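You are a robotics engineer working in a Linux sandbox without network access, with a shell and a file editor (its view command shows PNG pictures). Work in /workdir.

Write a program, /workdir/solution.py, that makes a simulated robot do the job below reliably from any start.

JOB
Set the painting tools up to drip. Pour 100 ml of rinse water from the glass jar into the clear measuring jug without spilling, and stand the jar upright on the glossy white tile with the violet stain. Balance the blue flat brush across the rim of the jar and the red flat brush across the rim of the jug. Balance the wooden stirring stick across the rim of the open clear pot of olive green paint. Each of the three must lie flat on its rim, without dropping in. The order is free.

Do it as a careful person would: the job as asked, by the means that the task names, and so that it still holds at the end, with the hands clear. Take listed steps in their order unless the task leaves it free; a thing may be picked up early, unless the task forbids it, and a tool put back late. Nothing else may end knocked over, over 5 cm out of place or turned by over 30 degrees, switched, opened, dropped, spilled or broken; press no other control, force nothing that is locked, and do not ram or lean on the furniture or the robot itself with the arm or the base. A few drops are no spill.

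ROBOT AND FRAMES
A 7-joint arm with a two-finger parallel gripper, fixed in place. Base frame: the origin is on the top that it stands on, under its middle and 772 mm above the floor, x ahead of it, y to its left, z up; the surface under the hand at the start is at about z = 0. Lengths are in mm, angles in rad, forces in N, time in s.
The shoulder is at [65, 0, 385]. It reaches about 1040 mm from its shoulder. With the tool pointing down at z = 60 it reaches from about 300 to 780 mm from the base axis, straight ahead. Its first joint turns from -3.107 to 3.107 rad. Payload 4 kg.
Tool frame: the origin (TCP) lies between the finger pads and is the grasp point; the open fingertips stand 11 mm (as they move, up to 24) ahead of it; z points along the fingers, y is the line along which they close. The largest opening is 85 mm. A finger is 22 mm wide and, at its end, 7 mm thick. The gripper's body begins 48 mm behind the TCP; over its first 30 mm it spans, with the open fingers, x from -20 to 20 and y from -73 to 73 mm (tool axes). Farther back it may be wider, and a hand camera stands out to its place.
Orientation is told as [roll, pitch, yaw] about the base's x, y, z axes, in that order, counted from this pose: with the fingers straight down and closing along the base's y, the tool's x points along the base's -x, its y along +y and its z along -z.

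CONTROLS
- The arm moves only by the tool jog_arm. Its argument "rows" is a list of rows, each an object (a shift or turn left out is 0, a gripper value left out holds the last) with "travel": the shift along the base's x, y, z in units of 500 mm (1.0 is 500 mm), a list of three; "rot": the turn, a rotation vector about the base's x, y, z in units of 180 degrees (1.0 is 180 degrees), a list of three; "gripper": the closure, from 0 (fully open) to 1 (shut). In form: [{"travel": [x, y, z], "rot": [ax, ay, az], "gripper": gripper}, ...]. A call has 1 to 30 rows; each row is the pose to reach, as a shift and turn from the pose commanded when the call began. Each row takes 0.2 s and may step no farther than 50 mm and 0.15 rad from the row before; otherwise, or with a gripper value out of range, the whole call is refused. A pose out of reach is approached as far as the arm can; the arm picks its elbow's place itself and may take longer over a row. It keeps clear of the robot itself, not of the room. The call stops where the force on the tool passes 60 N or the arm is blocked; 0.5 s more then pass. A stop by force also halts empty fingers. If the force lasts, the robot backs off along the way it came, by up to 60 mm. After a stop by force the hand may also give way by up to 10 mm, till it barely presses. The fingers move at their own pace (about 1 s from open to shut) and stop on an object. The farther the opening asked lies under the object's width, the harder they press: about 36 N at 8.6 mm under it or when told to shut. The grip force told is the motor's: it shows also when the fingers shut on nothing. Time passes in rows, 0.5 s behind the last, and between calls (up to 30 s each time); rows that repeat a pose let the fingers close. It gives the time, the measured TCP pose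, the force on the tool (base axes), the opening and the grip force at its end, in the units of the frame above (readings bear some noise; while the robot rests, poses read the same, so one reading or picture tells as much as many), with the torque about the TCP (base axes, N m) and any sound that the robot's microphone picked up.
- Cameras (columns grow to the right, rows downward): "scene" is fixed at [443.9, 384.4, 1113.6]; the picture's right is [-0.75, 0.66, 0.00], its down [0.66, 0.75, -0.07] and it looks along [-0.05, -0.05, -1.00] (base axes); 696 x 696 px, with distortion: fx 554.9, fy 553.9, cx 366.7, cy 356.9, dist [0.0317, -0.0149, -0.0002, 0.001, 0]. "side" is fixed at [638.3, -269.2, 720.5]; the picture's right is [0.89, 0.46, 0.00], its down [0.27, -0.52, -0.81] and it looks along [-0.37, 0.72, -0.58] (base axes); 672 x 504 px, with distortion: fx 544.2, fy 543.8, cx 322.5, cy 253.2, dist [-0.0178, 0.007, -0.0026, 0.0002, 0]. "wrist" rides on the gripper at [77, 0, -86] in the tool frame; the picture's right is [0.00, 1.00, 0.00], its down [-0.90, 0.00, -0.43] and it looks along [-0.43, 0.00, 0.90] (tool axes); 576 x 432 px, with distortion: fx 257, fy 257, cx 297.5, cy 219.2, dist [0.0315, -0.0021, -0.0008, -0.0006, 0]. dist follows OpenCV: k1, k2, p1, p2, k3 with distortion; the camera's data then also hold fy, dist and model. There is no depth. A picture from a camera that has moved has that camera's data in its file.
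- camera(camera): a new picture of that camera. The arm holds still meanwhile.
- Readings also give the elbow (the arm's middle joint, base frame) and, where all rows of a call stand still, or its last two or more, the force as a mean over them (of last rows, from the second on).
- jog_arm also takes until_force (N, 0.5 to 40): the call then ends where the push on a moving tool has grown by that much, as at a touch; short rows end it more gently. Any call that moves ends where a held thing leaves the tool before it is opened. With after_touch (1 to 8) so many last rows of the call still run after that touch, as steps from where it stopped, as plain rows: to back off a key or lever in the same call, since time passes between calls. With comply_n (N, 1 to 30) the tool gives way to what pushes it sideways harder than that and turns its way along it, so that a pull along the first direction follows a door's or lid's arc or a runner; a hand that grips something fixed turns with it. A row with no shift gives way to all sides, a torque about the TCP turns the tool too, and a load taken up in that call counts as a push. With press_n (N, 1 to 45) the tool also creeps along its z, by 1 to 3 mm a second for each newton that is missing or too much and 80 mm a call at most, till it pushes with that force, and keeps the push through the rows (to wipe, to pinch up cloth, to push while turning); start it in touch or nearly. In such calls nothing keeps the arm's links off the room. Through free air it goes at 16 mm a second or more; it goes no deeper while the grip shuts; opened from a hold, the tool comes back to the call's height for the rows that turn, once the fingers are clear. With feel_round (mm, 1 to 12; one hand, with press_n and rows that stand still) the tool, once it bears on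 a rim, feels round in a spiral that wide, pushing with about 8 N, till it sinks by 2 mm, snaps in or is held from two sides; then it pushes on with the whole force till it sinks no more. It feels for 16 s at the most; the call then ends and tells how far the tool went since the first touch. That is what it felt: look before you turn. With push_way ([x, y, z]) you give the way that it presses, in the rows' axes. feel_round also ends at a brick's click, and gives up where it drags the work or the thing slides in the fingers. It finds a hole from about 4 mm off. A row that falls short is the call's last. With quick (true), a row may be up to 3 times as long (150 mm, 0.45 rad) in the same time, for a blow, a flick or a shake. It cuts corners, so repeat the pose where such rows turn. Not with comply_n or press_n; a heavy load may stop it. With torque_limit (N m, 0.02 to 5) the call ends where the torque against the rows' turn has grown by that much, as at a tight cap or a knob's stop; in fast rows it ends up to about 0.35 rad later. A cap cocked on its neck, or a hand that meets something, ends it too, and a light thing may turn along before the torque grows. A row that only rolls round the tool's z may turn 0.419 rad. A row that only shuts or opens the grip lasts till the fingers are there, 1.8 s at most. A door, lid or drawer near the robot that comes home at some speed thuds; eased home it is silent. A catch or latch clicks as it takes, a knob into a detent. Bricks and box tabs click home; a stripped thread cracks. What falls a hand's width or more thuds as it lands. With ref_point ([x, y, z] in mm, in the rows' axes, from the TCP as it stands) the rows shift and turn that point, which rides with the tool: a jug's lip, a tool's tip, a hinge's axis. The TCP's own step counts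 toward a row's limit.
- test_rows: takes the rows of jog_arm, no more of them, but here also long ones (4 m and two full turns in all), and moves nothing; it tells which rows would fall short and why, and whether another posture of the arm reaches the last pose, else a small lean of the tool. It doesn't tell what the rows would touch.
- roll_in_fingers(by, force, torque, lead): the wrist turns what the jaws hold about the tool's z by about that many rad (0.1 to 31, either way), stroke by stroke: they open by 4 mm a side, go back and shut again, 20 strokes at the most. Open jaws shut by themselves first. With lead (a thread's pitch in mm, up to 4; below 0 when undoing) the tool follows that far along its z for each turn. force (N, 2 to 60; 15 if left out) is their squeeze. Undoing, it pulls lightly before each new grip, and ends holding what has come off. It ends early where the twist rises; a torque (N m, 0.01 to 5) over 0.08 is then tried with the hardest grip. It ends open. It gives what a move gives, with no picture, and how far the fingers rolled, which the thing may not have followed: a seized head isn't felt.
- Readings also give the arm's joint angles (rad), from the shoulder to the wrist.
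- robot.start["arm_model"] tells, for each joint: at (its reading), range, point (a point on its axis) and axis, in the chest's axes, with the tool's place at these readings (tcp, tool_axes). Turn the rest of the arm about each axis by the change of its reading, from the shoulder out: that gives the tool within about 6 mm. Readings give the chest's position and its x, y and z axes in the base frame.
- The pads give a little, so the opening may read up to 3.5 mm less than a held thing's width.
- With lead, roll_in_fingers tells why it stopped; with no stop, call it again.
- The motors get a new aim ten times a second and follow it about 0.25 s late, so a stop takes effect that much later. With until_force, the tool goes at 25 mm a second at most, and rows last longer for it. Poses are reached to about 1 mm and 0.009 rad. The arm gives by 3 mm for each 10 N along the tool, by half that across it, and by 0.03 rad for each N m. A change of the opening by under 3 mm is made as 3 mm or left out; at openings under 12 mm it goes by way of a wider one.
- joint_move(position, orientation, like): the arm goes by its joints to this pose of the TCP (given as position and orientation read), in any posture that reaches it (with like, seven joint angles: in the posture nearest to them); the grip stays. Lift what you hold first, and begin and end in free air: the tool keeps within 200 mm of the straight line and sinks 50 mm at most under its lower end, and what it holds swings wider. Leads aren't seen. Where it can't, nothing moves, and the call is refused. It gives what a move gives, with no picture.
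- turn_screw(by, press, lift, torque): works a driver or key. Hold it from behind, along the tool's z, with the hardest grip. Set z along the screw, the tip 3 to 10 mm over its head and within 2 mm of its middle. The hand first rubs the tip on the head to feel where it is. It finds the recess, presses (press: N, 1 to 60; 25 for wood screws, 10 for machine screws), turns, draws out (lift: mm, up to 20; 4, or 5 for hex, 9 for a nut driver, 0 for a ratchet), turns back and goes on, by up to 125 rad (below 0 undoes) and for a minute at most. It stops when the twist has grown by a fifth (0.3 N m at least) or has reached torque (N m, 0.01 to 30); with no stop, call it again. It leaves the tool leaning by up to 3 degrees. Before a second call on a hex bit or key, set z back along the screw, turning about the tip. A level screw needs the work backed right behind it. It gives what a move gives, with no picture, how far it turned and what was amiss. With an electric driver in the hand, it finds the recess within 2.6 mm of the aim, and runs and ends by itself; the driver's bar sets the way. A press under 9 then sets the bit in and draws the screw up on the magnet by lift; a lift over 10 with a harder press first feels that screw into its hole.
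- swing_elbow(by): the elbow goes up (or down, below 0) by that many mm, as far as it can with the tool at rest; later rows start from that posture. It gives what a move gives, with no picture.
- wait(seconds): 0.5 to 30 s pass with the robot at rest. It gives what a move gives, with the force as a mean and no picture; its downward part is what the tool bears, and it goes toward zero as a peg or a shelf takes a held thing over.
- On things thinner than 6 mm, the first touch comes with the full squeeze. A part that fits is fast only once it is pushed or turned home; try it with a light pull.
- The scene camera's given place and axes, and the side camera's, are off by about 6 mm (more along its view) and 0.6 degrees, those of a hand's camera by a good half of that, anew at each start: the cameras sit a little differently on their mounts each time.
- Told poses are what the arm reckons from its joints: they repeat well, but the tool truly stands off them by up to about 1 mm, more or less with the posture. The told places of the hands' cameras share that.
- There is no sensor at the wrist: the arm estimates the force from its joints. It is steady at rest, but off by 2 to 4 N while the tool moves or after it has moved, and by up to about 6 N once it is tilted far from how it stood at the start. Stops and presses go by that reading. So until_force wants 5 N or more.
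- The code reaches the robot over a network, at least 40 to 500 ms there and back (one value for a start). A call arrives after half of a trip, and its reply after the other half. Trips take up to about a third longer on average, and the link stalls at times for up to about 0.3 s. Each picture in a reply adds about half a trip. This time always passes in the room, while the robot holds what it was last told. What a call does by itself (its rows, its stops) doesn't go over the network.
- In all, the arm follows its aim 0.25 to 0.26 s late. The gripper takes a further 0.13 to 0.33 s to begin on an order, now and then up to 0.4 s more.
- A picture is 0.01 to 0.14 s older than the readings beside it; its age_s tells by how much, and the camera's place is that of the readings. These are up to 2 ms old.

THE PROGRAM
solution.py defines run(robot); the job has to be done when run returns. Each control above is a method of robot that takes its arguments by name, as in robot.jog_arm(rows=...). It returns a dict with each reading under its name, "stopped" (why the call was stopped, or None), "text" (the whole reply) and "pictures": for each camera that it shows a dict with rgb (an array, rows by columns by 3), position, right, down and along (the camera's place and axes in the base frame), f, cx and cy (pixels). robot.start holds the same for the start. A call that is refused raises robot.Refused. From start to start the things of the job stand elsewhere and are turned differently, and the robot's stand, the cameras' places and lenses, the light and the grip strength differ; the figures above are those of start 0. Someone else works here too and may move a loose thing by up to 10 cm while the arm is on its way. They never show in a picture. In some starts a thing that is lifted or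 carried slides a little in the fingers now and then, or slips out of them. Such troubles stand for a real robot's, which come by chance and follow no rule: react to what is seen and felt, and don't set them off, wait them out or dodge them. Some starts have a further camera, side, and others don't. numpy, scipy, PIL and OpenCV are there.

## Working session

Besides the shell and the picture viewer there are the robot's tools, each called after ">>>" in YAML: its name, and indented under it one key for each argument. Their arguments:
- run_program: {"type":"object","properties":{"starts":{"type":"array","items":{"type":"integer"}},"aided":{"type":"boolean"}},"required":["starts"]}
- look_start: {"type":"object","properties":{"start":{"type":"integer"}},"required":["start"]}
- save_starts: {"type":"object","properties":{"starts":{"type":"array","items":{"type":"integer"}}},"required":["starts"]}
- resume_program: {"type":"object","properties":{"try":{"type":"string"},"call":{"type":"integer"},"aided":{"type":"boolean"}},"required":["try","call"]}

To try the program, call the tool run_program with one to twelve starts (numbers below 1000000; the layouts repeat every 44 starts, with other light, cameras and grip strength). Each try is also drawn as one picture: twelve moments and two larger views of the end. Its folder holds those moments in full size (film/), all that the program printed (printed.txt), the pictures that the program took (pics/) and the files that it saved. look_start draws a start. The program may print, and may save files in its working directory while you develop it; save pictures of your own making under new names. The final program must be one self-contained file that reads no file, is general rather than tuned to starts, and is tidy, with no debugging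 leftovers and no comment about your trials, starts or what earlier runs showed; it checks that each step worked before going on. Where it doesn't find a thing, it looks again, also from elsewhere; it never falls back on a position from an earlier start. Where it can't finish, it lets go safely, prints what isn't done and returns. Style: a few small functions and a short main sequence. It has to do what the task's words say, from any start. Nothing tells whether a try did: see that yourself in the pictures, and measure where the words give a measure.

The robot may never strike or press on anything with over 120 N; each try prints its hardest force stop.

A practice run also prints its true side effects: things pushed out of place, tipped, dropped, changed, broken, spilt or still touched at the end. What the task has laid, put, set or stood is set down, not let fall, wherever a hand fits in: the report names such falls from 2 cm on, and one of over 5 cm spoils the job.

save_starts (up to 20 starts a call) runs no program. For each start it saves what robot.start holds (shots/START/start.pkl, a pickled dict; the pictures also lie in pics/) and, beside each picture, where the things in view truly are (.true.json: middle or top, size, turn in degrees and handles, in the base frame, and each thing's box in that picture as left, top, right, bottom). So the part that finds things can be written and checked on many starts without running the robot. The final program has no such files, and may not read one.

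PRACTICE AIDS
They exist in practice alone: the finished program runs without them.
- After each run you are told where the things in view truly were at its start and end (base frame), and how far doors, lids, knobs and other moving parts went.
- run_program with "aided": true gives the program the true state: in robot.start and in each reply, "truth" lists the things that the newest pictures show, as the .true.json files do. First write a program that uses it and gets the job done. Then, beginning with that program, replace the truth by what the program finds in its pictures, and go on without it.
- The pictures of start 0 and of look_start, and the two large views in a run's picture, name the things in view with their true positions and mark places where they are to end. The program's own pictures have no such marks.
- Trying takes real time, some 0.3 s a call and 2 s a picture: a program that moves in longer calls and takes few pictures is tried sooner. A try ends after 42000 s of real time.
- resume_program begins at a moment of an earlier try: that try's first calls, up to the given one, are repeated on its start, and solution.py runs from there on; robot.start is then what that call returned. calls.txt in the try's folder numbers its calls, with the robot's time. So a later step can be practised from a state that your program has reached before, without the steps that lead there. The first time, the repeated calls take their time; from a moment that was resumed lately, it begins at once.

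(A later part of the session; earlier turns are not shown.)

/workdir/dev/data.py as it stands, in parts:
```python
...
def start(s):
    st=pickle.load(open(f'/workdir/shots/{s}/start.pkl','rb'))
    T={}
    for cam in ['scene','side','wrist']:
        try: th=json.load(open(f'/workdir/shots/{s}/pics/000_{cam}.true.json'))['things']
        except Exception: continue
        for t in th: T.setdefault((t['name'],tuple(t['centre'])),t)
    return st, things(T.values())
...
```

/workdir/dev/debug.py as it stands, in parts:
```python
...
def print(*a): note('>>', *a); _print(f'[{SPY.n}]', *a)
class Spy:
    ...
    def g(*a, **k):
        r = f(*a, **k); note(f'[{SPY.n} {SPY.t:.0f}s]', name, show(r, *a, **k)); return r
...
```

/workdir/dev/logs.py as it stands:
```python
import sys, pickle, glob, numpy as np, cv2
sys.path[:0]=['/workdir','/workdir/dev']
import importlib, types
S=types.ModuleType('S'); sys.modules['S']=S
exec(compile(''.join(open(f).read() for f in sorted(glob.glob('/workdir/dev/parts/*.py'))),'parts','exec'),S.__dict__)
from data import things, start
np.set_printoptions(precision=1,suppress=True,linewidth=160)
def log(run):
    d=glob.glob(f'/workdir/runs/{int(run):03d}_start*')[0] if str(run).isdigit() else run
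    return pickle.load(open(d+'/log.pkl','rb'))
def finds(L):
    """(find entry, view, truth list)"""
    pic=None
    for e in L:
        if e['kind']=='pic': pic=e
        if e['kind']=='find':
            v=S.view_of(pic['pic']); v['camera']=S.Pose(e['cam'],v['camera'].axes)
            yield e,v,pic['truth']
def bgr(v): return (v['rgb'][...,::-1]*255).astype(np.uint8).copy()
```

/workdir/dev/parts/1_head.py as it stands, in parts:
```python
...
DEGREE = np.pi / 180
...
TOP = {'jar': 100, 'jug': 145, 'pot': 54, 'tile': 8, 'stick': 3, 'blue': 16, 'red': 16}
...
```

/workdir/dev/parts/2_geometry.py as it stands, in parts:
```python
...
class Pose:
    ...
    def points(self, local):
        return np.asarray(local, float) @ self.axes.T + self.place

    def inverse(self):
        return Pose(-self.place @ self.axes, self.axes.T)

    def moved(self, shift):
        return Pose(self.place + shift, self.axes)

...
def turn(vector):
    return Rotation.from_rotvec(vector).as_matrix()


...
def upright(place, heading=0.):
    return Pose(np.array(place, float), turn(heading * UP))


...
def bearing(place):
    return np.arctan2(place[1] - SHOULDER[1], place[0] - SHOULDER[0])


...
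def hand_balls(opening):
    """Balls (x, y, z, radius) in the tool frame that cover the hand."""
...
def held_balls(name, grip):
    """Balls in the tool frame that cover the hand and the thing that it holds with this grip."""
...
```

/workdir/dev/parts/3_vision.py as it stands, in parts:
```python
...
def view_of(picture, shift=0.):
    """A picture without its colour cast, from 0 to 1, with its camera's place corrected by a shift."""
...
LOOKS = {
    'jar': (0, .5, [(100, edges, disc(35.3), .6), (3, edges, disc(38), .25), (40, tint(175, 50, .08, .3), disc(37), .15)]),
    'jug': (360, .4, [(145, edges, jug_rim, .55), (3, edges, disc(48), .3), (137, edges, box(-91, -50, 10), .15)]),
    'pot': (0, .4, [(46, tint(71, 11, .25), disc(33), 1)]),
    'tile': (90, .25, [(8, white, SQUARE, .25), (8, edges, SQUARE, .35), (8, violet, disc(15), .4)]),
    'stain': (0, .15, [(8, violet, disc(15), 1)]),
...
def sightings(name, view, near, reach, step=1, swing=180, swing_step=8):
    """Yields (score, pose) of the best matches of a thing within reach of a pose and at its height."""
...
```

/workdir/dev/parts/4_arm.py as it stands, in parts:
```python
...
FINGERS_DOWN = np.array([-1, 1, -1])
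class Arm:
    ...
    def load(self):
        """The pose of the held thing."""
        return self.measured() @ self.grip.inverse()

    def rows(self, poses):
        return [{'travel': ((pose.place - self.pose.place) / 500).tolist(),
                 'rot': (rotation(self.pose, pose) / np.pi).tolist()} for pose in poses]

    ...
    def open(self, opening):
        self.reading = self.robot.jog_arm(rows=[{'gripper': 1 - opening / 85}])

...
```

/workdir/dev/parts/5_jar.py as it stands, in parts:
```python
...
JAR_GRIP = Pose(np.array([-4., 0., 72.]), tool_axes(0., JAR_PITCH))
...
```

View /workdir/runs/017_start152/film.png

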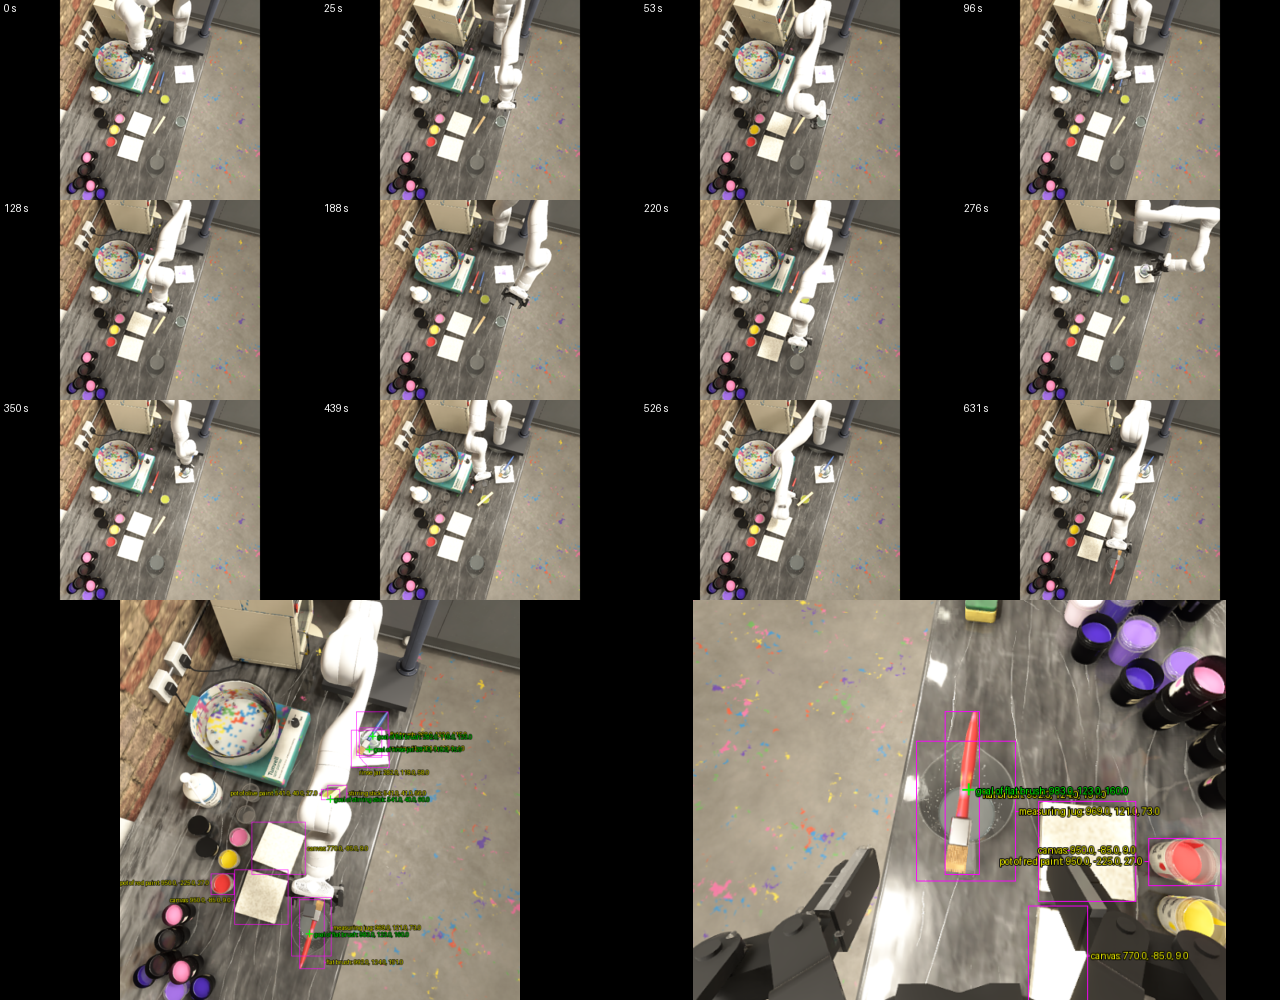

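```bash
cd /workdir; grep find runs/017_start152/trace.txt | head -22 | cut -c1-120; cat dev/calls.py; python dev/calls.py 17 152 36 80 | cut -c1-200 | grep -v wait; ls runs/017_start152/film runs/017_start152/pics | head -40
```

```text
[17 26s] find jar 1.42 sight 60 [669.9 201.5   0. ] h5 off 9
[23 35s] find jar 1.46 sight 130 [674.9 200.5   0. ] h5 off 5
[29 46s] find jar 1.43 sight 130 [669.9 201.5   0. ] h5 off 0
[35 55s] find jar 1.49 sight 130 [668.9 196.5   0. ] h5 off 5
[41 88s] find jug 1.53 sight 60 [983.9 123.5   0. ] h8 off 11
[47 96s] find pot 2.34 sight 60 [541.9  40.5   0. ] h5 off 8
[53 114s] find stick 0.67 sight 60 [ -44.1 -248.5    0. ] h-14 off 63
[58 119s] find stick 0.88 sight 60 [ -52.1 -247.5    0. ] h-15 off 70
[64 131s] find stick 1.25 sight 60 [732.9  56.5   0. ] h-15 off 6
[70 143s] find red 1.46 sight 60 [419.9 -87.5   0. ] h-2 off 5
[76 161s] find blue 1.61 sight 60 [408.9 -35.5   0. ] h3 off 10
[82 181s] find tile 2.03 sight 60 [281.9 118.5   0. ] h21 off 11
[82 181s] find stain 4.98 <genexpr> 40 [272.9 111.5   0. ] h21 off 11
[89 191s] find jar 1.48 sight 130 [672.9 199.5   0. ] h5 off 5
[96 202s] find jar 1.39 in_place 110 [671.9 199.5   0. ] h5 off 1
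[108 220s] find jug 1.35 sight 130 [984.9 123.5   0. ] h9 off 1
[116 235s] find jug 0.65 in_place 110 [982.9 124.5   0. ] h6 off 2
[127 263s] find tile 2.34 sight 130 [281.9 119.5   0. ] h21 off 1
[140 283s] find jar 1.07 sight 130 [281.9 117.5   8. ] h-92 off 2
[142 285s] find tile 1.31 sight 130 [282.9 119.5   0. ] h21 off 1
[149 297s] find blue 1.64 sight 130 [408.9 -36.5   0. ] h3 off 1
[155 304s] find blue 1.66 in_place 110 [412.9 -35.5   0. ] h3 off 4
import sys; sys.path.insert(0,'/workdir/dev')
from logs import *
r,s,a,b=map(int,sys.argv[1:5])
for e in log(f'/workdir/runs/{r:03d}_start{s}'):
    if e['kind'] in('jog_arm','joint_move') and a<=e['n']<=b:
        r=e['r']; rows=e['kw'].get('rows',[{}])
        print(e['n'],e['kind'][:3],len(rows),'d',np.array(rows[-1].get('travel',[0,0,0]))*500,'rot',np.array(rows[-1].get('rot',[0,0,0]))*180,'at',r['position'],np.degrees(r['orientation']).round(0),'F',r['contact_force'],'q',np.array(r['joint angles']).round(1),'el',np.array(r['elbow']).round(0),str(r['stopped'])[:40] if r['stopped'] else '', 'OOR' if 'out of reach' in r['text'] else '')
36 jog 2 d [ 0.  0. 80.] rot [0. 0. 0.] at [686.6, 151.0, 310.3] [  0.  14. -72.] F [0.2, -1.3, -1.1] q [ 0.1  1.  -0.2  0.7 -0.1  1.5  1.7] el [403.  16. 629.]  
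37 joi 1 d [0 0 0] rot [0 0 0] at [877.3, 110.0, 310.2] [   0.   38. -172.] F [-1.8, -0.9, -0.9] q [ 0.1  0.9  0.   0.9 -0.   0.6  0. ] el [391.  39. 642.]  
39 jog 2 d [  0.   0. -80.] rot [0. 0. 0.] at [877.3, 109.6, 231.3] [   0.   38. -172.] F [-0.6, -0.4, -0.1] q [ 0.1  1.   0.   1.  -0.   0.4  0. ] el [410.  42. 615.]  
42 jog 2 d [ 0.  0. 80.] rot [0. 0. 0.] at [876.6, 109.6, 309.8] [   0.   38. -172.] F [0.2, -1.0, -2.1] q [ 0.1  0.9  0.   0.9 -0.   0.6  0. ] el [390.  39. 642.]  
43 joi 1 d [0 0 0] rot [0 0 0] at [490.2, 5.9, 310.1] [   0.   14. -146.] F [1.0, 0.0, -1.2] q [-0.4  0.3 -0.4  1.9 -0.   0.8  0.7] el [169. -58. 787.]  
45 jog 2 d [  0.   0. -80.] rot [0. 0. 0.] at [491.0, 6.3, 230.0] [  -0.   14. -146.] F [0.6, 0.0, -0.2] q [-0.4  0.4 -0.4  2.   0.   0.5  0.6] el [224. -73. 765.]  
48 jog 2 d [ 0.  0. 80.] rot [0. 0. 0.] at [490.4, 6.8, 309.9] [   0.   14. -146.] F [-0.3, -0.5, -0.3] q [-0.4  0.3 -0.4  1.9 -0.   0.8  0.7] el [170. -57. 787.]  
49 joi 1 d [0 0 0] rot [0 0 0] at [51.2, -324.5, 312.6] [ -1.  14. -39.] F [13.3, -1.4, 4.1] q [-1.1  0.3  0.5  1.9  0.1  1.1 -2.4] el [ 112. -108.  788.]  
51 jog 2 d [  0.   0. -80.] rot [0. 0. 0.] at [55.5, -326.7, 237.7] [ -4.  14. -39.] F [23.7, 3.7, 19.3] q [-1.   0.4  0.5  2.1  0.1  0.8 -2.4] el [ 142. -147.  771.]  
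56 jog 8 d [116.3   5.    0. ] rot [10.6 21.8 29.6] at [162.7, -317.8, 230.0] [ -0.  38. -11.] F [0.8, 0.4, 2.0] q [-0.7  0.7  0.3  1.8  0.3  1.2 -2.5] el [ 265. -166.  712.]  
59 jog 2 d [ 0.  0. 80.] rot [0. 0. 0.] at [161.4, -316.9, 310.8] [ -0.  38. -11.] F [0.2, 1.2, 1.2] q [-0.7  0.5  0.3  1.7  0.3  1.4 -2.5] el [ 226. -134.  747.]  
60 joi 1 d [0 0 0] rot [0 0 0] at [683.8, 55.3, 310.2] [  -0.   14. -175.] F [0.5, -0.5, -1.4] q [ 0.1  0.7 -0.   1.3  0.   1.   0. ] el [316.  16. 718.]  
62 jog 2 d [  0.   0. -80.] rot [0. 0. 0.] at [683.4, 55.6, 230.7] [  -0.   14. -175.] F [0.4, 0.7, -0.8] q [ 0.1  0.7 -0.   1.4  0.   0.8  0. ] el [343.  18. 695.]  
65 jog 2 d [ 0.  0. 80.] rot [0. 0. 0.] at [683.3, 55.8, 310.6] [  -0.   14. -175.] F [0.9, 0.5, -0.7] q [ 0.1  0.7 -0.   1.3  0.   1.   0. ] el [316.  16. 718.]  
66 joi 1 d [0 0 0] rot [0 0 0] at [434.6, -30.8, 310.3] [ 0. 14. 77.] F [1.6, 1.1, 0.1] q [ 0.5  0.3  0.5  1.9  0.1  1.1 -1.9] el [188.  56. 782.]  
68 jog 2 d [  0.   0. -80.] rot [0. 0. 0.] at [434.7, -31.2, 230.1] [ 0. 14. 77.] F [-0.9, -0.7, 1.0] q [ 0.4  0.5  0.4  2.   0.1  0.8 -1.9] el [238.  74. 759.]  
71 jog 2 d [ 0.  0. 80.] rot [0. 0. 0.] at [435.0, -31.2, 310.3] [-0. 14. 77.] F [1.4, 0.7, 1.3] q [ 0.5  0.3  0.5  1.9  0.1  1.  -1.9] el [188.  57. 782.]  
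72 joi 1 d [0 0 0] rot [0 0 0] at [394.0, -95.0, 310.0] [ -0.  14. -97.] F [0.1, 0.7, -0.2] q [-0.7  0.3 -0.3  1.9 -0.2  1.   2. ] el [142. -83. 789.]  
74 jog 2 d [  0.   0. -80.] rot [0. 0. 0.] at [394.6, -94.4, 229.9] [ -0.  14. -97.] F [0.8, 1.1, 0.7] q [-0.7  0.4 -0.3  2.  -0.1  0.8  2. ] el [ 187. -120.  768.]  
77 jog 2 d [ 0.  0. 80.] rot [0. 0. 0.] at [394.2, -94.6, 310.3] [ -0.  14. -97.] F [1.0, -0.8, -0.7] q [-0.7  0.3 -0.3  1.9 -0.2  1.   2. ] el [141. -83. 789.]  
78 joi 1 d [0 0 0] rot [0 0 0] at [274.4, 166.2, 310.1] [ 0. 14. 88.] F [2.1, -1.1, 0.6] q [ 1.3  0.2  0.5  2.1  0.1  1.1 -2.4] el [ 89.  75. 798.]  
80 jog 2 d [  0.   0. -80.] rot [0. 0. 0.] at [274.9, 165.6, 230.0] [ 0. 14. 88.] F [0.1, 0.0, 0.1] q [ 1.2  0.4  0.5  2.2  0.   0.8 -2.4] el [117. 137. 778.]  
runs/017_start152/film:
00_0s.png
01_25s.png
02_53s.png
03_96s.png
04_128s.png
05_188s.png
06_220s.png
07_276s.png
08_350s.png
09_439s.png
10_526s.png
11_631s.png

runs/017_start152/pics:
000_scene.json
000_scene.png
000_side.json
000_side.png
000_wrist.json
000_wrist.png
002_scene.json
002_scene.png
008_wrist.json
008_wrist.png
014_wrist.json
014_wrist.png
020_wrist.json
020_wrist.png
027_wrist.json
027_wrist.png
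034_wrist.json
034_wrist.png
041_wrist.json
041_wrist.png
049_wrist.json
049_wrist.png
057_wrist.json
057_wrist.png
065_wrist.json
```

```bash
cd /workdir; cat dev/data.py; python - <<'E'
import json,glob,collections
D=collections.defaultdict(list)
for f in glob.glob('shots/*/pics/*.true.json')+glob.glob('shots/*/*.true.json'):
    j=json.load(open(f))
    items=j if isinstance(j,list) else j.get('things',j)
    for t in items: D[t['name']].append(t)
for k,v in D.items(): print(k,len(v),{a:b for a,b in v[0].items() if a not in('name','box')})
E
```

```text
import pickle, json, numpy as np, glob
def start(s):
    st=pickle.load(open(f'/workdir/shots/{s}/start.pkl','rb'))
    T={}
    for cam in ['scene','side','wrist']:
        try: th=json.load(open(f'/workdir/shots/{s}/pics/000_{cam}.true.json'))['things']
        except Exception: continue
        for t in th: T.setdefault((t['name'],tuple(t['centre'])),t)
    return st, things(T.values())
def things(ts):
    out={}; br=[]
    for t in ts:
        n=t['name']; c=np.array(t['centre'][:2],float)
        if 'yaw' not in t: continue
        y=np.radians(t['yaw'])
        if n=='rinse jar': out['jar']=(c,y)
        if n=='measuring jug': out['jug']=(c-14*np.array([np.cos(y),np.sin(y)]),y+np.pi)
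        if n=='mixing tile': out['tile']=(c,y)
        if n=='stirring stick': out['stick']=(c,y)
        if n=='pot of olive paint': out['pot']=(c,y)
        if n=='flat brush': br.append((c,y))
    if len(br)==2:
        a,b=br
        # blue lies on the side of the table's front edge, where the jar is
        ref=out.get('jar',out.get('pot'))[0]; m=(a[1]+b[1])/2 if abs(a[1]-b[1])<1 else (a[1]+b[1])/2+np.pi
        n=np.array([-np.sin(m),np.cos(m)])
        if abs((a[0]-ref)@n)>abs((b[0]-ref)@n): a,b=b,a
        out['blue'],out['red']=a,b
    return out
rinse jar 180 {'centre': [460.0, 403.0, 50.0], 'size': [80.0, 80.0, 100.0], 'yaw': 45.0, 'tilt': 0, 'foot_top_z': [0.0, 100.0]}
measuring jug 180 {'centre': [362.0, 295.0, 73.0], 'size': [173.0, 120.0, 145.0], 'yaw': 49.0, 'tilt': 0, 'foot_top_z': [0.0, 145.0], 'handles': [[415.0, 355.0, 80.0]]}
mixing tile 180 {'centre': [600.0, 484.0, 4.0], 'size': [150.0, 150.0, 8.0], 'yaw': 16.0, 'tilt': 0, 'foot_top_z': [0.0, 8.0]}
flat brush 360 {'centre': [429.0, 622.0, 8.0], 'size': [194.0, 24.0, 17.0], 'yaw': -132.0, 'tilt': 9, 'foot_top_z': [-4.0, 20.0]}
stirring stick 180 {'centre': [223.0, 552.0, 2.0], 'size': [150.0, 18.0, 3.0], 'yaw': -67.0, 'tilt': 0, 'foot_top_z': [0.0, 3.0]}
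pot of olive paint 180 {'centre': [341.0, 474.0, 27.0], 'size': [68.0, 68.0, 54.0], 'yaw': -81.0, 'tilt': 0, 'foot_top_z': [0.0, 54.0]}
pouring medium pump 84 {'centre': [-14.0, 690.0, 200.0], 'handles': [[-18.0, 711.0, 210.0]], 'moves': 'slides', 'axis': [0.0, 0.0, -1.0], 'now': -0.0, 'shut_open': [0.0, 13.0]}
pot lid 60 {'centre': [-88.0, 513.0, 50.0], 'size': [74.0, 74.0, 13.0], 'yaw': 45.0, 'tilt': 0, 'foot_top_z': [43.0, 56.0]}
pot of pink paint 57 {'centre': [28.0, 495.0, 27.0], 'size': [68.0, 68.0, 54.0], 'yaw': 37.0, 'tilt': 0, 'foot_top_z': [0.0, 54.0]}
pot of yellow paint 45 {'centre': [-35.0, 438.0, 27.0], 'size': [68.0, 68.0, 54.0], 'yaw': 37.0, 'tilt': 0, 'foot_top_z': [0.0, 54.0]}
mixing cup 66 {'centre': [85.0, 559.0, 27.0], 'size': [64.0, 64.0, 54.0], 'yaw': 45.0, 'tilt': 0, 'foot_top_z': [0.0, 54.0]}
pot of white paint 18 {'centre': [-88.0, 513.0, 27.0], 'size': [68.0, 68.0, 54.0], 'yaw': 45.0, 'tilt': 0, 'foot_top_z': [0.0, 54.0]}
canvas 72 {'centre': [138.0, 399.0, 9.0], 'size': [150.0, 150.0, 17.0], 'yaw': 42.0, 'tilt': 0, 'foot_top_z': [0.0, 17.0]}
pot of red paint 24 {'centre': [-88.0, 371.0, 27.0], 'size': [68.0, 68.0, 54.0], 'yaw': 37.0, 'tilt': 0, 'foot_top_z': [0.0, 54.0]}
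pouring medium bottle 9 {'centre': [711.0, -53.0, 82.0], 'size': [104.0, 104.0, 164.0], 'yaw': -80.0, 'tilt': 0, 'foot_top_z': [0.0, 164.0]}
pot of black paint 6 {'centre': [601.0, 14.0, 27.0], 'size': [68.0, 68.0, 54.0], 'yaw': -35.0, 'tilt': 0, 'foot_top_z': [0.0, 54.0]}
spin painter lid 3 {'centre': [541.0, -60.0, 165.0], 'handles': [[445.0, 35.0, 198.0]], 'moves': 'turns', 'axis': [0.71, 0.71, 0.0], 'pivot': [657.0, -176.0, 165.0], 'now': -0.0, 'shut_open': [0.0, 98.0]}
spin platter 3 {'centre': [541.0, -60.0, 91.0], 'moves': 'turns', 'axis': [0.0, 0.0, 1.0], 'pivot': [541.0, -60.0, 90.0], 'now': -0.0, 'shut_open': [0.0, 360.0]}
speed dial 6 {'centre': [339.0, 14.0, 81.0], 'handles': [[339.0, 14.0, 84.0]], 'moves': 'turns', 'axis': [0.0, 0.0, -1.0], 'pivot': [339.0, 14.0, 70.0], 'now': 0.0, 'shut_open': [0.0, 120.0]}
spin painter 3 {'centre': [519.0, -38.0, 80.0], 'size': [320.0, 407.0, 160.0], 'yaw': -135.0, 'tilt': 0, 'foot_top_z': [0.0, 160.0]}
heat switch 3 {'centre': [284.0, -171.0, 279.0], 'handles': [[286.0, -164.0, 279.0]], 'moves': 'turns', 'axis': [0.0, 0.0, 1.0], 'pivot': [286.0, -173.0, 279.0], 'now': 8.0, 'shut_open': [8.0, -8.0]}
```

View /workdir/runs/017_start152/pics/002_scene.png

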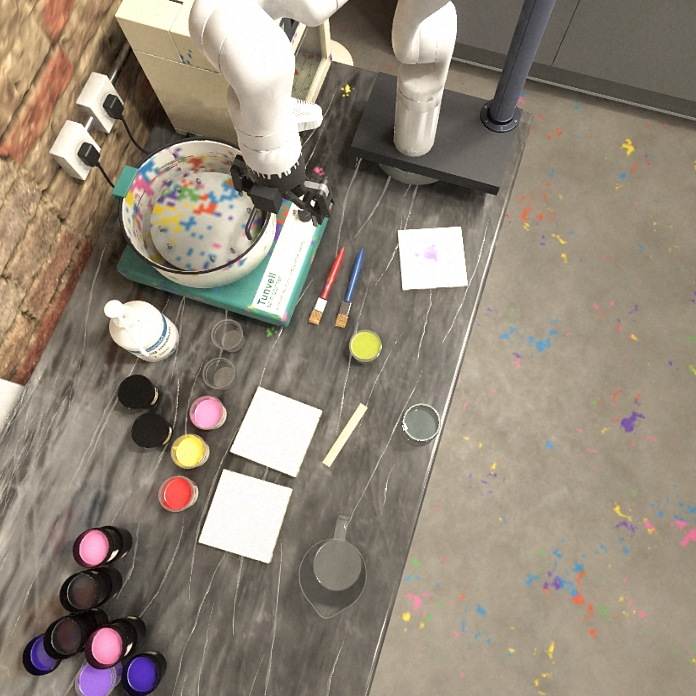

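```bash
cd /workdir/dev; python - <<'E'
from logs import *
seen={}
for d in sorted(glob.glob('/workdir/runs/015_start*')):
    for e in log(d):
        for t in (e.get('truth') or []):
            if t['name'] not in seen: seen[t['name']]=(d[-7:],t['centre'],t.get('size'),t.get('foot_top_z'))
for k,v in seen.items():
    if (v[3] or [0,v[1][2]])[1]>60: print(k,v)
E
cd ..; grep -c "sight 60" runs/01[67]_start*/trace.txt | tr '\n' ' ' | sed 's#runs/##g;s#/trace.txt##g'; echo; grep -H "sight 60" runs/01[67]_start*/trace.txt | awk '$5<1' | sed 's#runs/##;s#/trace.txt##' | cut -c1-100
```

```text
rinse jar ('_start0', [416.0, 339.0, 50.0], [80.0, 80.0, 100.0], [0.0, 100.0])
measuring jug ('_start0', [324.0, 213.0, 73.0], [173.0, 120.0, 145.0], [0.0, 145.0])
pouring medium pump ('_start0', [-14.0, 690.0, 200.0], None, None)
speed dial ('_start0', [404.0, 799.0, 81.0], None, None)
heat switch ('_start1', [284.0, -101.0, 279.0], None, None)
spin painter lid ('_start1', [541.0, 10.0, 165.0], None, None)
spin painter ('_start1', [519.0, 33.0, 80.0], [320.0, 407.0, 160.0], [0.0, 160.0])
spin platter ('_start1', [541.0, 11.0, 91.0], None, None)
pouring medium bottle ('_start1', [760.0, 173.0, 82.0], [104.0, 104.0, 164.0], [0.0, 164.0])
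wind-up timer ('start10', [442.0, 1092.0, 357.0], [62.0, 62.0, 34.0], [340.0, 375.0])
drying cabinet door ('start13', [576.0, 1119.0, 136.0], None, None)
drying cabinet ('start13', [480.0, 1224.0, 170.0], [320.0, 298.0, 340.0], [0.0, 340.0])
016_start110:7 016_start112:7 016_start114:7 016_start119:7 016_start121:7 016_start123:8 016_start124:7 016_start89:7 016_start91:7 016_start94:9 016_start95:7 016_start96:7 017_start133:7 017_start139:7 017_start140:7 017_start145:7 017_start152:9 017_start154:7 017_start159:10 017_start161:8 017_start163:7 017_start167:9 017_start168:7 017_start169:7 
016_start123:[37 92s] find pot 0.68 sight 60 [ 310.9 -666.8    0. ] h-76 off 9
017_start152:[53 114s] find stick 0.67 sight 60 [ -44.1 -248.5    0. ] h-14 off 63
017_start152:[58 119s] find stick 0.88 sight 60 [ -52.1 -247.5    0. ] h-15 off 70
017_start161:[44 83s] find pot 0.73 sight 60 [429.5 297.    0. ] h50 off 10
```

```bash
cd /workdir; grep -v "^ *\[[0-9]*\] jog" runs/017_start154/trace.txt | sed -n '28,50p' | cut -c1-190; echo ------; grep -v "^ *\[[0-9]*\] jog" runs/017_start159/trace.txt | tail -32 | cut -c1-190
```

```text
   [117] swing_elbow stopped None [649.5, 504.2, 248.5] [-0.3, 1.0, 0.4]
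[123 215s] find jar 0.83 sight 130 [790.8 623.9   8. ] h40 off 3
[125 217s] find tile 1.21 sight 130 [814.1 643.1   0. ] h24 off 1
[131 225s] find blue 1.63 sight 130 [499.1 622.1   0. ] h-132 off 0
[135 232s] enter blue -> [497.6 626.2  22.1] az41 pitch34 roll10 q[ 1.1  1.1 -0.   1.6 -0.6 -0.6  0.5]
[138 235s] find blue 1.10 in_place 110 [500.1 621.1   0. ] h-132 off 1
[140 240s] lower touch True at 17.6 over goal, F [2.2, 0.8, 1.7]
[142 242s] close blue gap 15.7 grip [-2.4 -4.1 24.5] az173 pitch34 roll10 q[ 1.1  1.3 -0.   1.5 -0.5 -0.7  0.5]
[149 252s] find jar 0.92 sight 130 [795.8 625.9   8. ] h40 off 5
>> balance: the arm finds no free way
[156 258s] find jar 1.01 sight 130 [794.8 625.9   8. ] h40 off 1
>> balance: the arm finds no free way
[163 263s] find jar 1.00 sight 130 [794.8 625.9   8. ] h40 off 0
>> balance: the arm finds no free way
[170 277s] lower touch False at 0.0 over goal, F [2.9, 1.0, 0.4]
[180 293s] find stick 1.65 sight 130 [304.1 530.1   0. ] h-45 off 1
[183 297s] enter stick -> [304.1 530.1  23.5] az135 pitch90 roll0 q[ 1.1  1.  -0.   1.3  0.1  0.9  1.2]
[186 300s] find stick 1.54 in_place 110 [305.1 530.1   0. ] h-45 off 1
[188 305s] lower touch True at 14.0 over goal, F [2.2, -1.5, 0.3]
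[190 307s] close stick gap 18.0 grip [-0.1  0.2 23.5] az180 pitch90 roll0 q[ 1.1  1.1 -0.1  1.3  0.1  0.7  1.2]
[196 314s] find pot 2.09 sight 130 [410.1 491.1   0. ] h35 off 1
[199 316s] enter pot -> [410.2 491.3  77.5] az135 pitch90 roll0 q[ 0.9  1.  -0.1  1.2  0.1  1.   1.4]
[202 319s] find pot 0.62 in_place 110 [410.1 490.1   0. ] h35 off 1
------
[222 418s] find pot 0.77 in_place 110 [401.6 491.5   0. ] h51 off 0
[224 423s] lower touch False at 0.0 over goal, F [1.6, -2.2, 0.4]
[233 439s] find stick 1.67 sight 40 [402.6 492.5  54. ] h135 off 1
[235 441s] find pot 1.31 sight 130 [401.6 491.5   0. ] h51 off 0
[242 456s] find red 1.60 sight 130 [420.6 686.5   0. ] h-137 off 1
[245 460s] enter red -> [416.  676.1  25.2] az75 pitch72 roll-10 q[ 1.   1.2 -0.   0.8 -0.1  0.8 -0.3]
[248 463s] find red 1.62 in_place 110 [418.6 683.5   0. ] h-137 off 4
[250 468s] lower touch True at 17.2 over goal, F [0.5, -1.3, -1.6]
[252 471s] close red gap 14.0 grip [10.4  4.3 27.2] az-148 pitch72 roll-10 q[ 1.   1.3 -0.   0.8 -0.1  0.7 -0.3]
[259 487s] find jug 1.34 sight 130 [260.6 178.5   0. ] h24 off 1
[263 495s] enter jug -> [266.9 181.2 172.2] az-163 pitch72 roll-10 q[ 0.3  0.4 -0.4  2.   0.   1.   2.1]
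[266 498s] find jug 0.75 in_place 110 [260.6 178.5   0. ] h22 off 0
[268 505s] lower touch False at 0.0 over goal, F [0.9, -0.3, -0.6]
[277 529s] find red 1.66 sight 40 [258.8 179.8 145. ] h-16 off 3
[279 531s] find jug 1.05 sight 130 [260.6 177.5   0. ] h22 off 1
[285 545s] find jar 0.68 sight 130 [714.8 670.4   8. ] h46 off 6
[287 547s] find tile 1.21 sight 130 [730.6 685.5   0. ] h72 off 0
[292 551s] find blue 1.63 sight 40 [722.3 675.9 108. ] h-135 off 0
[294 554s] find jar 0.78 sight 130 [710.8 664.4   8. ] h46 off 7
[311 582s] find blue 1.06 sight 60 [742.6 703.5   0. ] h-139 off 30
[317 589s] find blue 0.96 sight 130 [736.6 691.5   0. ] h-139 off 13
>> balance: the arm finds no free way
[326 598s] find blue 0.98 sight 130 [739.6 696.5   0. ] h-139 off 6
>> balance: the arm finds no free way
[335 608s] find blue 1.01 sight 130 [738.6 694.5   0. ] h-139 off 2
>> balance: the arm finds no free way
[343 618s] find stick 1.57 sight 40 [401.6 492.5  54. ] h135 off 1
[345 620s] find pot 1.34 sight 130 [400.6 491.5   0. ] h51 off 1
[351 633s] find red 1.65 sight 40 [257.8 179.8 145. ] h-16 off 1
[353 635s] find jug 1.01 sight 130 [260.6 177.5   0. ] h23 off 0
>> not done: the blue brush across the jar
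>> real 7144 s, cpu 86 s
```

```bash
cd /workdir/dev; cat > t_agree.py <<'E'
import sys,re
from logs import *
from S import *
out={}
for d in sys.argv[2:]:
    L=log(d); pics=[e for e in L if e['kind']=='pic'][:3]; V=[view_of(e['pic']) for e in pics]
    c=V[0]['camera']; m=c.place-c.axes[:,2]*c.place[2]/c.axes[2,2]; mid=upright(m,bearing(m))
    for name in TOP:
        got=[e for e in L if e['kind']=='find' and e['name']==name and e['score']>1][0]['got']
        out[d,name]=(got,mid.place,[[(float(s),p.place,p.heading) for s,p in islice(sightings(name,v,mid,650,2),8)] for v in V])
    pickle.dump(out,open(sys.argv[1],'wb'))
E
(nohup python t_agree.py /tmp/agree16.pkl /workdir/runs/016_start* >/tmp/a16.log 2>&1 & nohup python t_agree.py /tmp/agree17.pkl /workdir/runs/017_start* >/tmp/a17.log 2>&1; wait); cat /tmp/a1?.log; ls -la /tmp/agree*
```

```text
-rw-r--r-- 1 agent agent 185731 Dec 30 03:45 /tmp/agree16.pkl
-rw-r--r-- 1 agent agent 185736 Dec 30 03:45 /tmp/agree17.pkl
```

```bash
cd /workdir/dev; cat > t_agree2.py <<'E'
from logs import *
from S import *
A={**pickle.load(open('/tmp/agree16.pkl','rb')),**pickle.load(open('/tmp/agree17.pkl','rb'))}
d2=lambda a,b:np.hypot(*(a-b)[:2])
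for name in TOP:
    th=LOOKS[name][1]; rows=[]
    for (d,n),(got,mid,M) in A.items():
        if n!=name: continue
        C=[]
        for F in M:
            for s,p,h in F:
                sup=sorted([max([s2 for s2,p2,h2 in G if d2(p,p2)<30],default=0)/th for G in M])[::-1]
                C.append((d2(p,got[0])<30,sup,p))
        tr=max([c for c in C if c[0]],key=lambda c:sum(c[1]),default=(0,[0,0,0]))[1]
        fa=[c for c in C if d2(c[2],got[0])>60]
        f1=max(c[1][0] for c in fa); f2=max(c[1][1] for c in fa); fs=max(sum(c[1]) for c in fa)
        rows.append((tr[0],tr[1],sum(tr),f1,f2,fs))
        if sum(tr)<fs or tr[1]==0: print('  ',name,d[-8:],np.round(tr,2).tolist(),'false',[ (np.round(c[1],2).tolist(),c[2][:2]) for c in fa if sum(c[1])==fs][:1])
    R=np.array(rows); print(name,'true min: best %.2f second %.2f sum %.2f | false max: best %.2f second %.2f sum %.2f'%(*R[:,:3].min(0),*R[:,3:].max(0)),'| wins by best',(R[:,0]>R[:,3]).sum(),'by sum',(R[:,2]>R[:,5]).sum(),'of',len(R))
print('farthest from middle',max(d2(g[0],m) for g,m,M in A.values()))
E
python t_agree2.py
```

```text
   jar start110 [1.58, 1.24, 0.0] false [([1.28, 0.91, 0.81], array([ 11.2, 591.2]))]
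jar true min: best 1.48 second 1.00 sum 2.82 | false max: best 1.41 second 1.07 sum 3.00 | wins by best 24 by sum 23 of 24
   jug start123 [1.83, 0.0, 0.0] false [([0.96, 0.84, 0.75], array([ 213.9, -373.8]))]
   jug _start89 [1.56, 0.0, 0.0] false [([1.11, 0.85, 0.0], array([712.9, 395.4]))]
   jug start133 [1.61, 0.0, 0.0] false [([1.0, 0.78, 0.0], array([526.1, 418.4]))]
   jug start152 [2.05, 0.0, 0.0] false [([0.89, 0.88, 0.8], array([526.9,  46.5]))]
jug true min: best 1.55 second 0.00 sum 1.56 | false max: best 1.14 second 1.00 sum 2.56 | wins by best 24 by sum 20 of 24
pot true min: best 1.99 second 0.36 sum 2.63 | false max: best 1.22 second 0.12 sum 1.22 | wins by best 24 by sum 24 of 24
   tile start110 [2.49, 2.33, 0.0] false [([1.9, 1.85, 1.78], array([197.2, 403.2]))]
   tile start114 [2.56, 2.08, 0.67] false [([2.21, 1.73, 1.42], array([264.9, -80.3]))]
   tile start119 [2.9, 2.76, 0.0] false [([2.27, 2.14, 2.07], array([152.2, 431. ]))]
   tile start121 [2.74, 1.68, 0.0] false [([1.71, 1.67, 1.6], array([ 21.8, 269.4]))]
   tile _start89 [2.52, 1.34, 1.08] false [([1.95, 1.84, 1.57], array([592.9, 495.4]))]
   tile start163 [2.69, 2.1, 0.0] false [([1.99, 1.74, 1.09], array([153.9, 448.3]))]
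   tile start168 [2.34, 1.89, 0.0] false [([2.33, 2.2, 2.08], array([ 26.3, 301.5]))]
tile true min: best 2.06 second 0.77 sum 3.80 | false max: best 2.39 second 2.20 sum 6.61 | wins by best 24 by sum 17 of 24
stick true min: best 1.09 second 1.02 sum 2.74 | false max: best 1.32 second 0.92 sum 2.52 | wins by best 23 by sum 24 of 24
blue true min: best 1.29 second 1.24 sum 2.62 | false max: best 0.88 second 0.86 sum 2.58 | wins by best 24 by sum 24 of 24
red true min: best 1.15 second 0.92 sum 2.19 | false max: best 0.91 second 0.79 sum 2.28 | wins by best 24 by sum 24 of 24
farthest from middle 517.0038684574807
```

```bash
cd /workdir/dev; cat kin_test.py | head -30; cat > furn.py <<'E'
from logs import *
from S import *
BOX={'cabinet':(-412,-390,160,149,345),'spin':(-17,-307,160,203,72),'bowl':(-17,-339,0,0,168,160),'handle':(-17,-203,15,8,205),'bottle':(285,-361,0,0,168,52),'pump':(265,-361,25,25,215),'wall':(0,-1000,3000,400,2000)}
def frame(s):
    st,T=start(s%44); p,h=T['blue']; return upright([*p,0],np.round((h-3*DEGREE)/(np.pi/4))*np.pi/4).inverse()
def gaps(F,pts,rad):
    P=F.points(pts); out={}
    for k,b in BOX.items():
        side=np.hypot(np.maximum(abs(P[:,0]-b[0])-b[2],0),np.maximum(abs(P[:,1]-b[1])-b[3],0))-(b[5] if len(b)>5 else 0)
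        out[k]=(np.hypot(np.maximum(side,0),np.maximum(P[:,2]-b[4],0))-rad).min()
    return out
def fk(M,q):
    T=Pose(np.zeros(3),np.eye(3)); pts=[]
    for j,a in zip(M['joints'],q):
        R=turn(np.array(j['axis'])*(a-j['at'])); p=np.array(j['point'],float); T=T@Pose(p-R@p,R); pts.append(T.points(p))
    tool=T@Pose(np.array(M['tcp'],float),np.array(M['tool_axes'],float).T)
    return tool.moved([0,0,385]),np.array(pts)+[0,0,385]
E
python - <<'E'
from furn import *
st,T=start(20); print(st['arm_model'].keys() if isinstance(st['arm_model'],dict) else type(st['arm_model'])); print(str(st['arm_model'])[:900]); print(st['position'],st['orientation'],st['joint angles'])
E
```

```text
import sys; sys.path.insert(0,'dev')
from base import *
from cam import load
SHOULDER=np.array([60.,0,385]); UPPER,FORE,HAND=420.8,314.3,309.5
def postures(p,R):
    reach=p-HAND*R[:,2]-SHOULDER; d=np.linalg.norm(reach); u=reach/d
    if not 250<d<734: return np.zeros((0,7))
    a=(UPPER**2-FORE**2+d*d)/(2*d)
    side=np.cross([0,0,1],u); side/=np.linalg.norm(side)
    sw=np.linspace(-1.5,1.5,301)[:,None]
    up=a*u+np.sqrt(UPPER**2-a*a)*(np.cos(sw)*np.cross(u,side)+np.sin(sw)*side)
    z=up/UPPER; fz=(reach-up)/FORE
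    y=np.cross(z,fz); y/=np.linalg.norm(y,axis=1,keepdims=True)
    A=Rot.from_matrix(np.stack([np.cross(y,z),y,z],-1)).as_euler('ZYZ')
    F=Rot.from_matrix(np.stack([np.cross(y,fz),y,fz],-1))
    W=(F.inv()*Rot.from_matrix(R*[-1,-1,1])).as_euler('ZYZ')
    q=np.column_stack([A*[1,1,-1],np.arccos((z*fz).sum(1)),W*[-1,1,-1]])
    q2=q*[1,1,1,1,1,-1,1]+[0,0,0,0,np.pi,0,np.pi]
    return (np.vstack([q,q2])+np.pi)%(2*np.pi)-np.pi
for run in ['004_start0','005_start34']:
  for t,(pic,tr,l) in load(run).items():
    R=Rot.from_euler('xyz',l['orientation']).as_matrix()@DOWN
    Q=postures(np.array(l['position']),R); q=np.array(l['joint angles'])
    k=np.abs(Q-q).sum(1).argmin(); print(t,np.round(Q[k]-q,2))
dict_keys(['at', 'range', 'point', 'axis', 'slides', 'tcp', 'tool_axes'])
{'at': [0.29077, 0.47298, -0.41172, 1.23849, 0.18448, 1.46608, 2.46074], 'range': [[-3.05433, 3.05433], [-2.19911, 2.19911], [-3.05433, 3.05433], [0.03491, 2.53073], [-3.05433, 3.05433], [-2.04204, 2.04204], [-3.05433, 3.05433]], 'point': [[60.0, 0.0, -128.3], [61.5, -5.1, 0.0], [155.2, 16.2, 187.3], [243.1, 48.6, 375.8], [400.3, 184.1, 355.2], [482.1, 250.5, 344.2], [482.0, 250.7, 176.7]], 'axis': [[0.0, 0.0, 1.0], [-0.2867, 0.958, 0.0], [-0.4364, -0.1306, -0.8902], [-0.604, 0.7758, 0.1823], [-0.7728, -0.6261, 0.1042], [-0.6295, 0.777, -0.0002], [-0.0004, -0.0001, 1.0]], 'slides': [False, False, False, False, False, False, False], 'tcp': [482.1, 250.7, 34.7], 'tool_axes': [[-1.0, -0.0001, -0.0004], [-0.0001, 1.0, 0.0001], [0.0004, 0.0001, -1.0]]}
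[482.2, 250.5, 419.5] [0.0, 0.0, 0.0] [0.291, 0.473, -0.412, 1.239, 0.185, 1.466, 2.461]
```

```bash
cd /workdir/dev; python - <<'E'
s=open('furn.py').read()
s=s.replace("for j,a in zip(M['joints'],q):\n        R=turn(np.array(j['axis'])*(a-j['at'])); p=np.array(j['point'],float)","for ax,at,p,a in zip(M['axis'],M['at'],M['point'],q):\n        R=turn(np.array(ax)*(a-at)); p=np.array(p,float)")
open('furn.py','w').write(s)
E
cat > t_near.py <<'E'
from furn import *
import re
for d in sorted(glob.glob('/workdir/runs/%03d_start*'%int(sys.argv[1]))):
    s=int(d.split('start')[1]); F=frame(s); M=start(s%44)[0]['arm_model']; q0=None; best={}; held=None
    for e in log(d):
        if e['kind'] not in('jog_arm','joint_move','swing_elbow'): continue
        r=e['r']; q=np.array(r['joint angles']); g=r['finger_gap']
        jar=73<g<83 and r['finger_force']>10
        B=held_balls('jar',JAR_GRIP) if jar else hand_balls(g)
        cur=Pose(np.array(r['position']),Rotation.from_euler('xyz',r['orientation']).as_matrix()*FINGERS_DOWN)
        if q0 is None: P=[(cur,fk(M,q)[1])]
        elif e['kind']=='jog_arm':
            P=[(Pose(p0.place+np.array(w.get('travel',[0,0,0]))*500,turn(np.array(w.get('rot',[0,0,0]))*np.pi)@p0.axes),fk(M,q)[1]) for w in (e['kw']['rows'] if not r['stopped'] else [])]+[(cur,fk(M,q)[1])]
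        else: P=[fk(M,q0+(q-q0)*t) for t in np.linspace(0,1,15)]
        for pose,J in P:
            links=np.vstack([np.linspace(J[1],J[3],8),np.linspace(J[3],J[5],8)])
            G=gaps(F,np.vstack([pose.points(B[:,:3]),links]),np.r_[B[:,3],[55]*16])
            for k,v in G.items():
                if v<best.get(k,(1e9,))[0]: best[k]=(v,e['n'],e['kind'][:3])
        q0,p0=q,cur
    print(s,s%44,' '.join(f'{k} {v[0]:.0f}@{v[1]}{v[2]}' for k,v in best.items() if v[0]<60 and k!='spin'))
E
python t_near.py 16; python t_near.py 17
```

```text
110 22 
112 24 
114 26 
119 31 
121 33 
123 35 
124 36 
89 1 bowl 51@72jog handle 48@72jog
91 3 
94 6 
95 7 
96 8 
133 1 bowl 49@85jog handle 34@117jog
139 7 bowl 54@117jog handle 18@117jog
140 8 
145 13 
152 20 cabinet -33@51jog
154 22 
159 27 
161 29 
163 31 
167 35 
168 36 
169 37 
```

```bash
cd /workdir/dev; python calls.py 17 139 110 122 | cut -c1-170; python - <<'E'
from furn import *
F=frame(139); print(F.inverse().points([[-17,-203,200],[-412+160,-390+149,340]]))
E
python t_near.py 15
```

```text
111 jog 20 d [-202.3 -305.     0.2] rot [-33.8 -10.9 111.2] at [329.4, 273.0, 250.0] [  0.  25. -15.] F [-1.8, 2.0, -3.5] q [-0.2  1.3 -1.7  1.7  0.8  1.5  1.3] el [456. 
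115 jog 9 d [-155.8   48.1 -123.1] rot [ 3.9 29.8 14.8] at [172.7, 321.6, 125.9] [-0. 55.  0.] F [-2.7, 1.5, -1.4] q [ 0.1  1.8 -1.5  1.7  0.8  1.4  1.5] el [474.  12. 31
116 jog 10 d [-24.6  -0.1 -39.2] rot [0. 0. 0.] at [148.1, 321.5, 87.5] [ 0. 55.  0.] F [-2.3, 0.7, -2.0] q [ 0.1  1.8 -1.4  1.7  0.9  1.3  1.5] el [469.  17. 288.]  
117 jog 22 d [  0.   0. -22.] rot [0. 0. 0.] at [148.1, 321.8, 79.6] [-0. 55.  0.] F [-3.4, 0.9, -2.3] q [ 0.1  1.8 -1.4  1.7  0.9  1.3  1.5] el [467.  17. 280.] stopped 
118 jog 1 d [0 0 0] rot [0 0 0] at [148.0, 321.9, 79.9] [-0. 55.  0.] F [-3.7, 1.3, 1.4] q [ 0.1  1.8 -1.4  1.7  0.9  1.3  1.5] el [467.  17. 280.]  
119 jog 6 d [24.6  0.2 77.2] rot [0. 0. 0.] at [173.2, 322.3, 157.1] [-0. 55.  0.] F [-2.0, 0.8, 1.0] q [ 0.1  1.7 -1.5  1.7  0.8  1.4  1.5] el [477.  14. 332.]  
120 jog 1 d [0 0 0] rot [0 0 0] at [172.8, 322.2, 156.7] [-0. 55.  0.] F [-2.0, 0.8, 1.0] q [ 0.1  1.7 -1.5  1.7  0.8  1.4  1.5] el [477.  14. 331.]  
121 jog 4 d [  0.    0.  153.2] rot [0. 0. 0.] at [172.5, 322.1, 310.4] [-0. 55.  0.] F [-2.2, 3.5, -0.4] q [ 0.1  1.5 -1.7  1.6  0.5  1.5  1.3] el [478.  19. 434.]  
122 joi 1 d [0 0 0] rot [0 0 0] at [196.8, 335.4, 310.0] [ 0. 14. 15.] F [-1.4, 2.1, -1.3] q [ 0.7  0.4 -0.4  1.8 -0.   1.2  2.3] el [179. 102. 775.]  
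[[ 445.5   35.4  200. ]
 [ 306.2 -157.6  340. ]]
0 0 
1 1 
10 10 
13 13 bowl 38@409jog handle 12@409jog bottle 53@274joi pump 42@274joi
18 18 
20 20 
22 22 
23 23 
35 35 
36 36 
42 42 
43 43 
```

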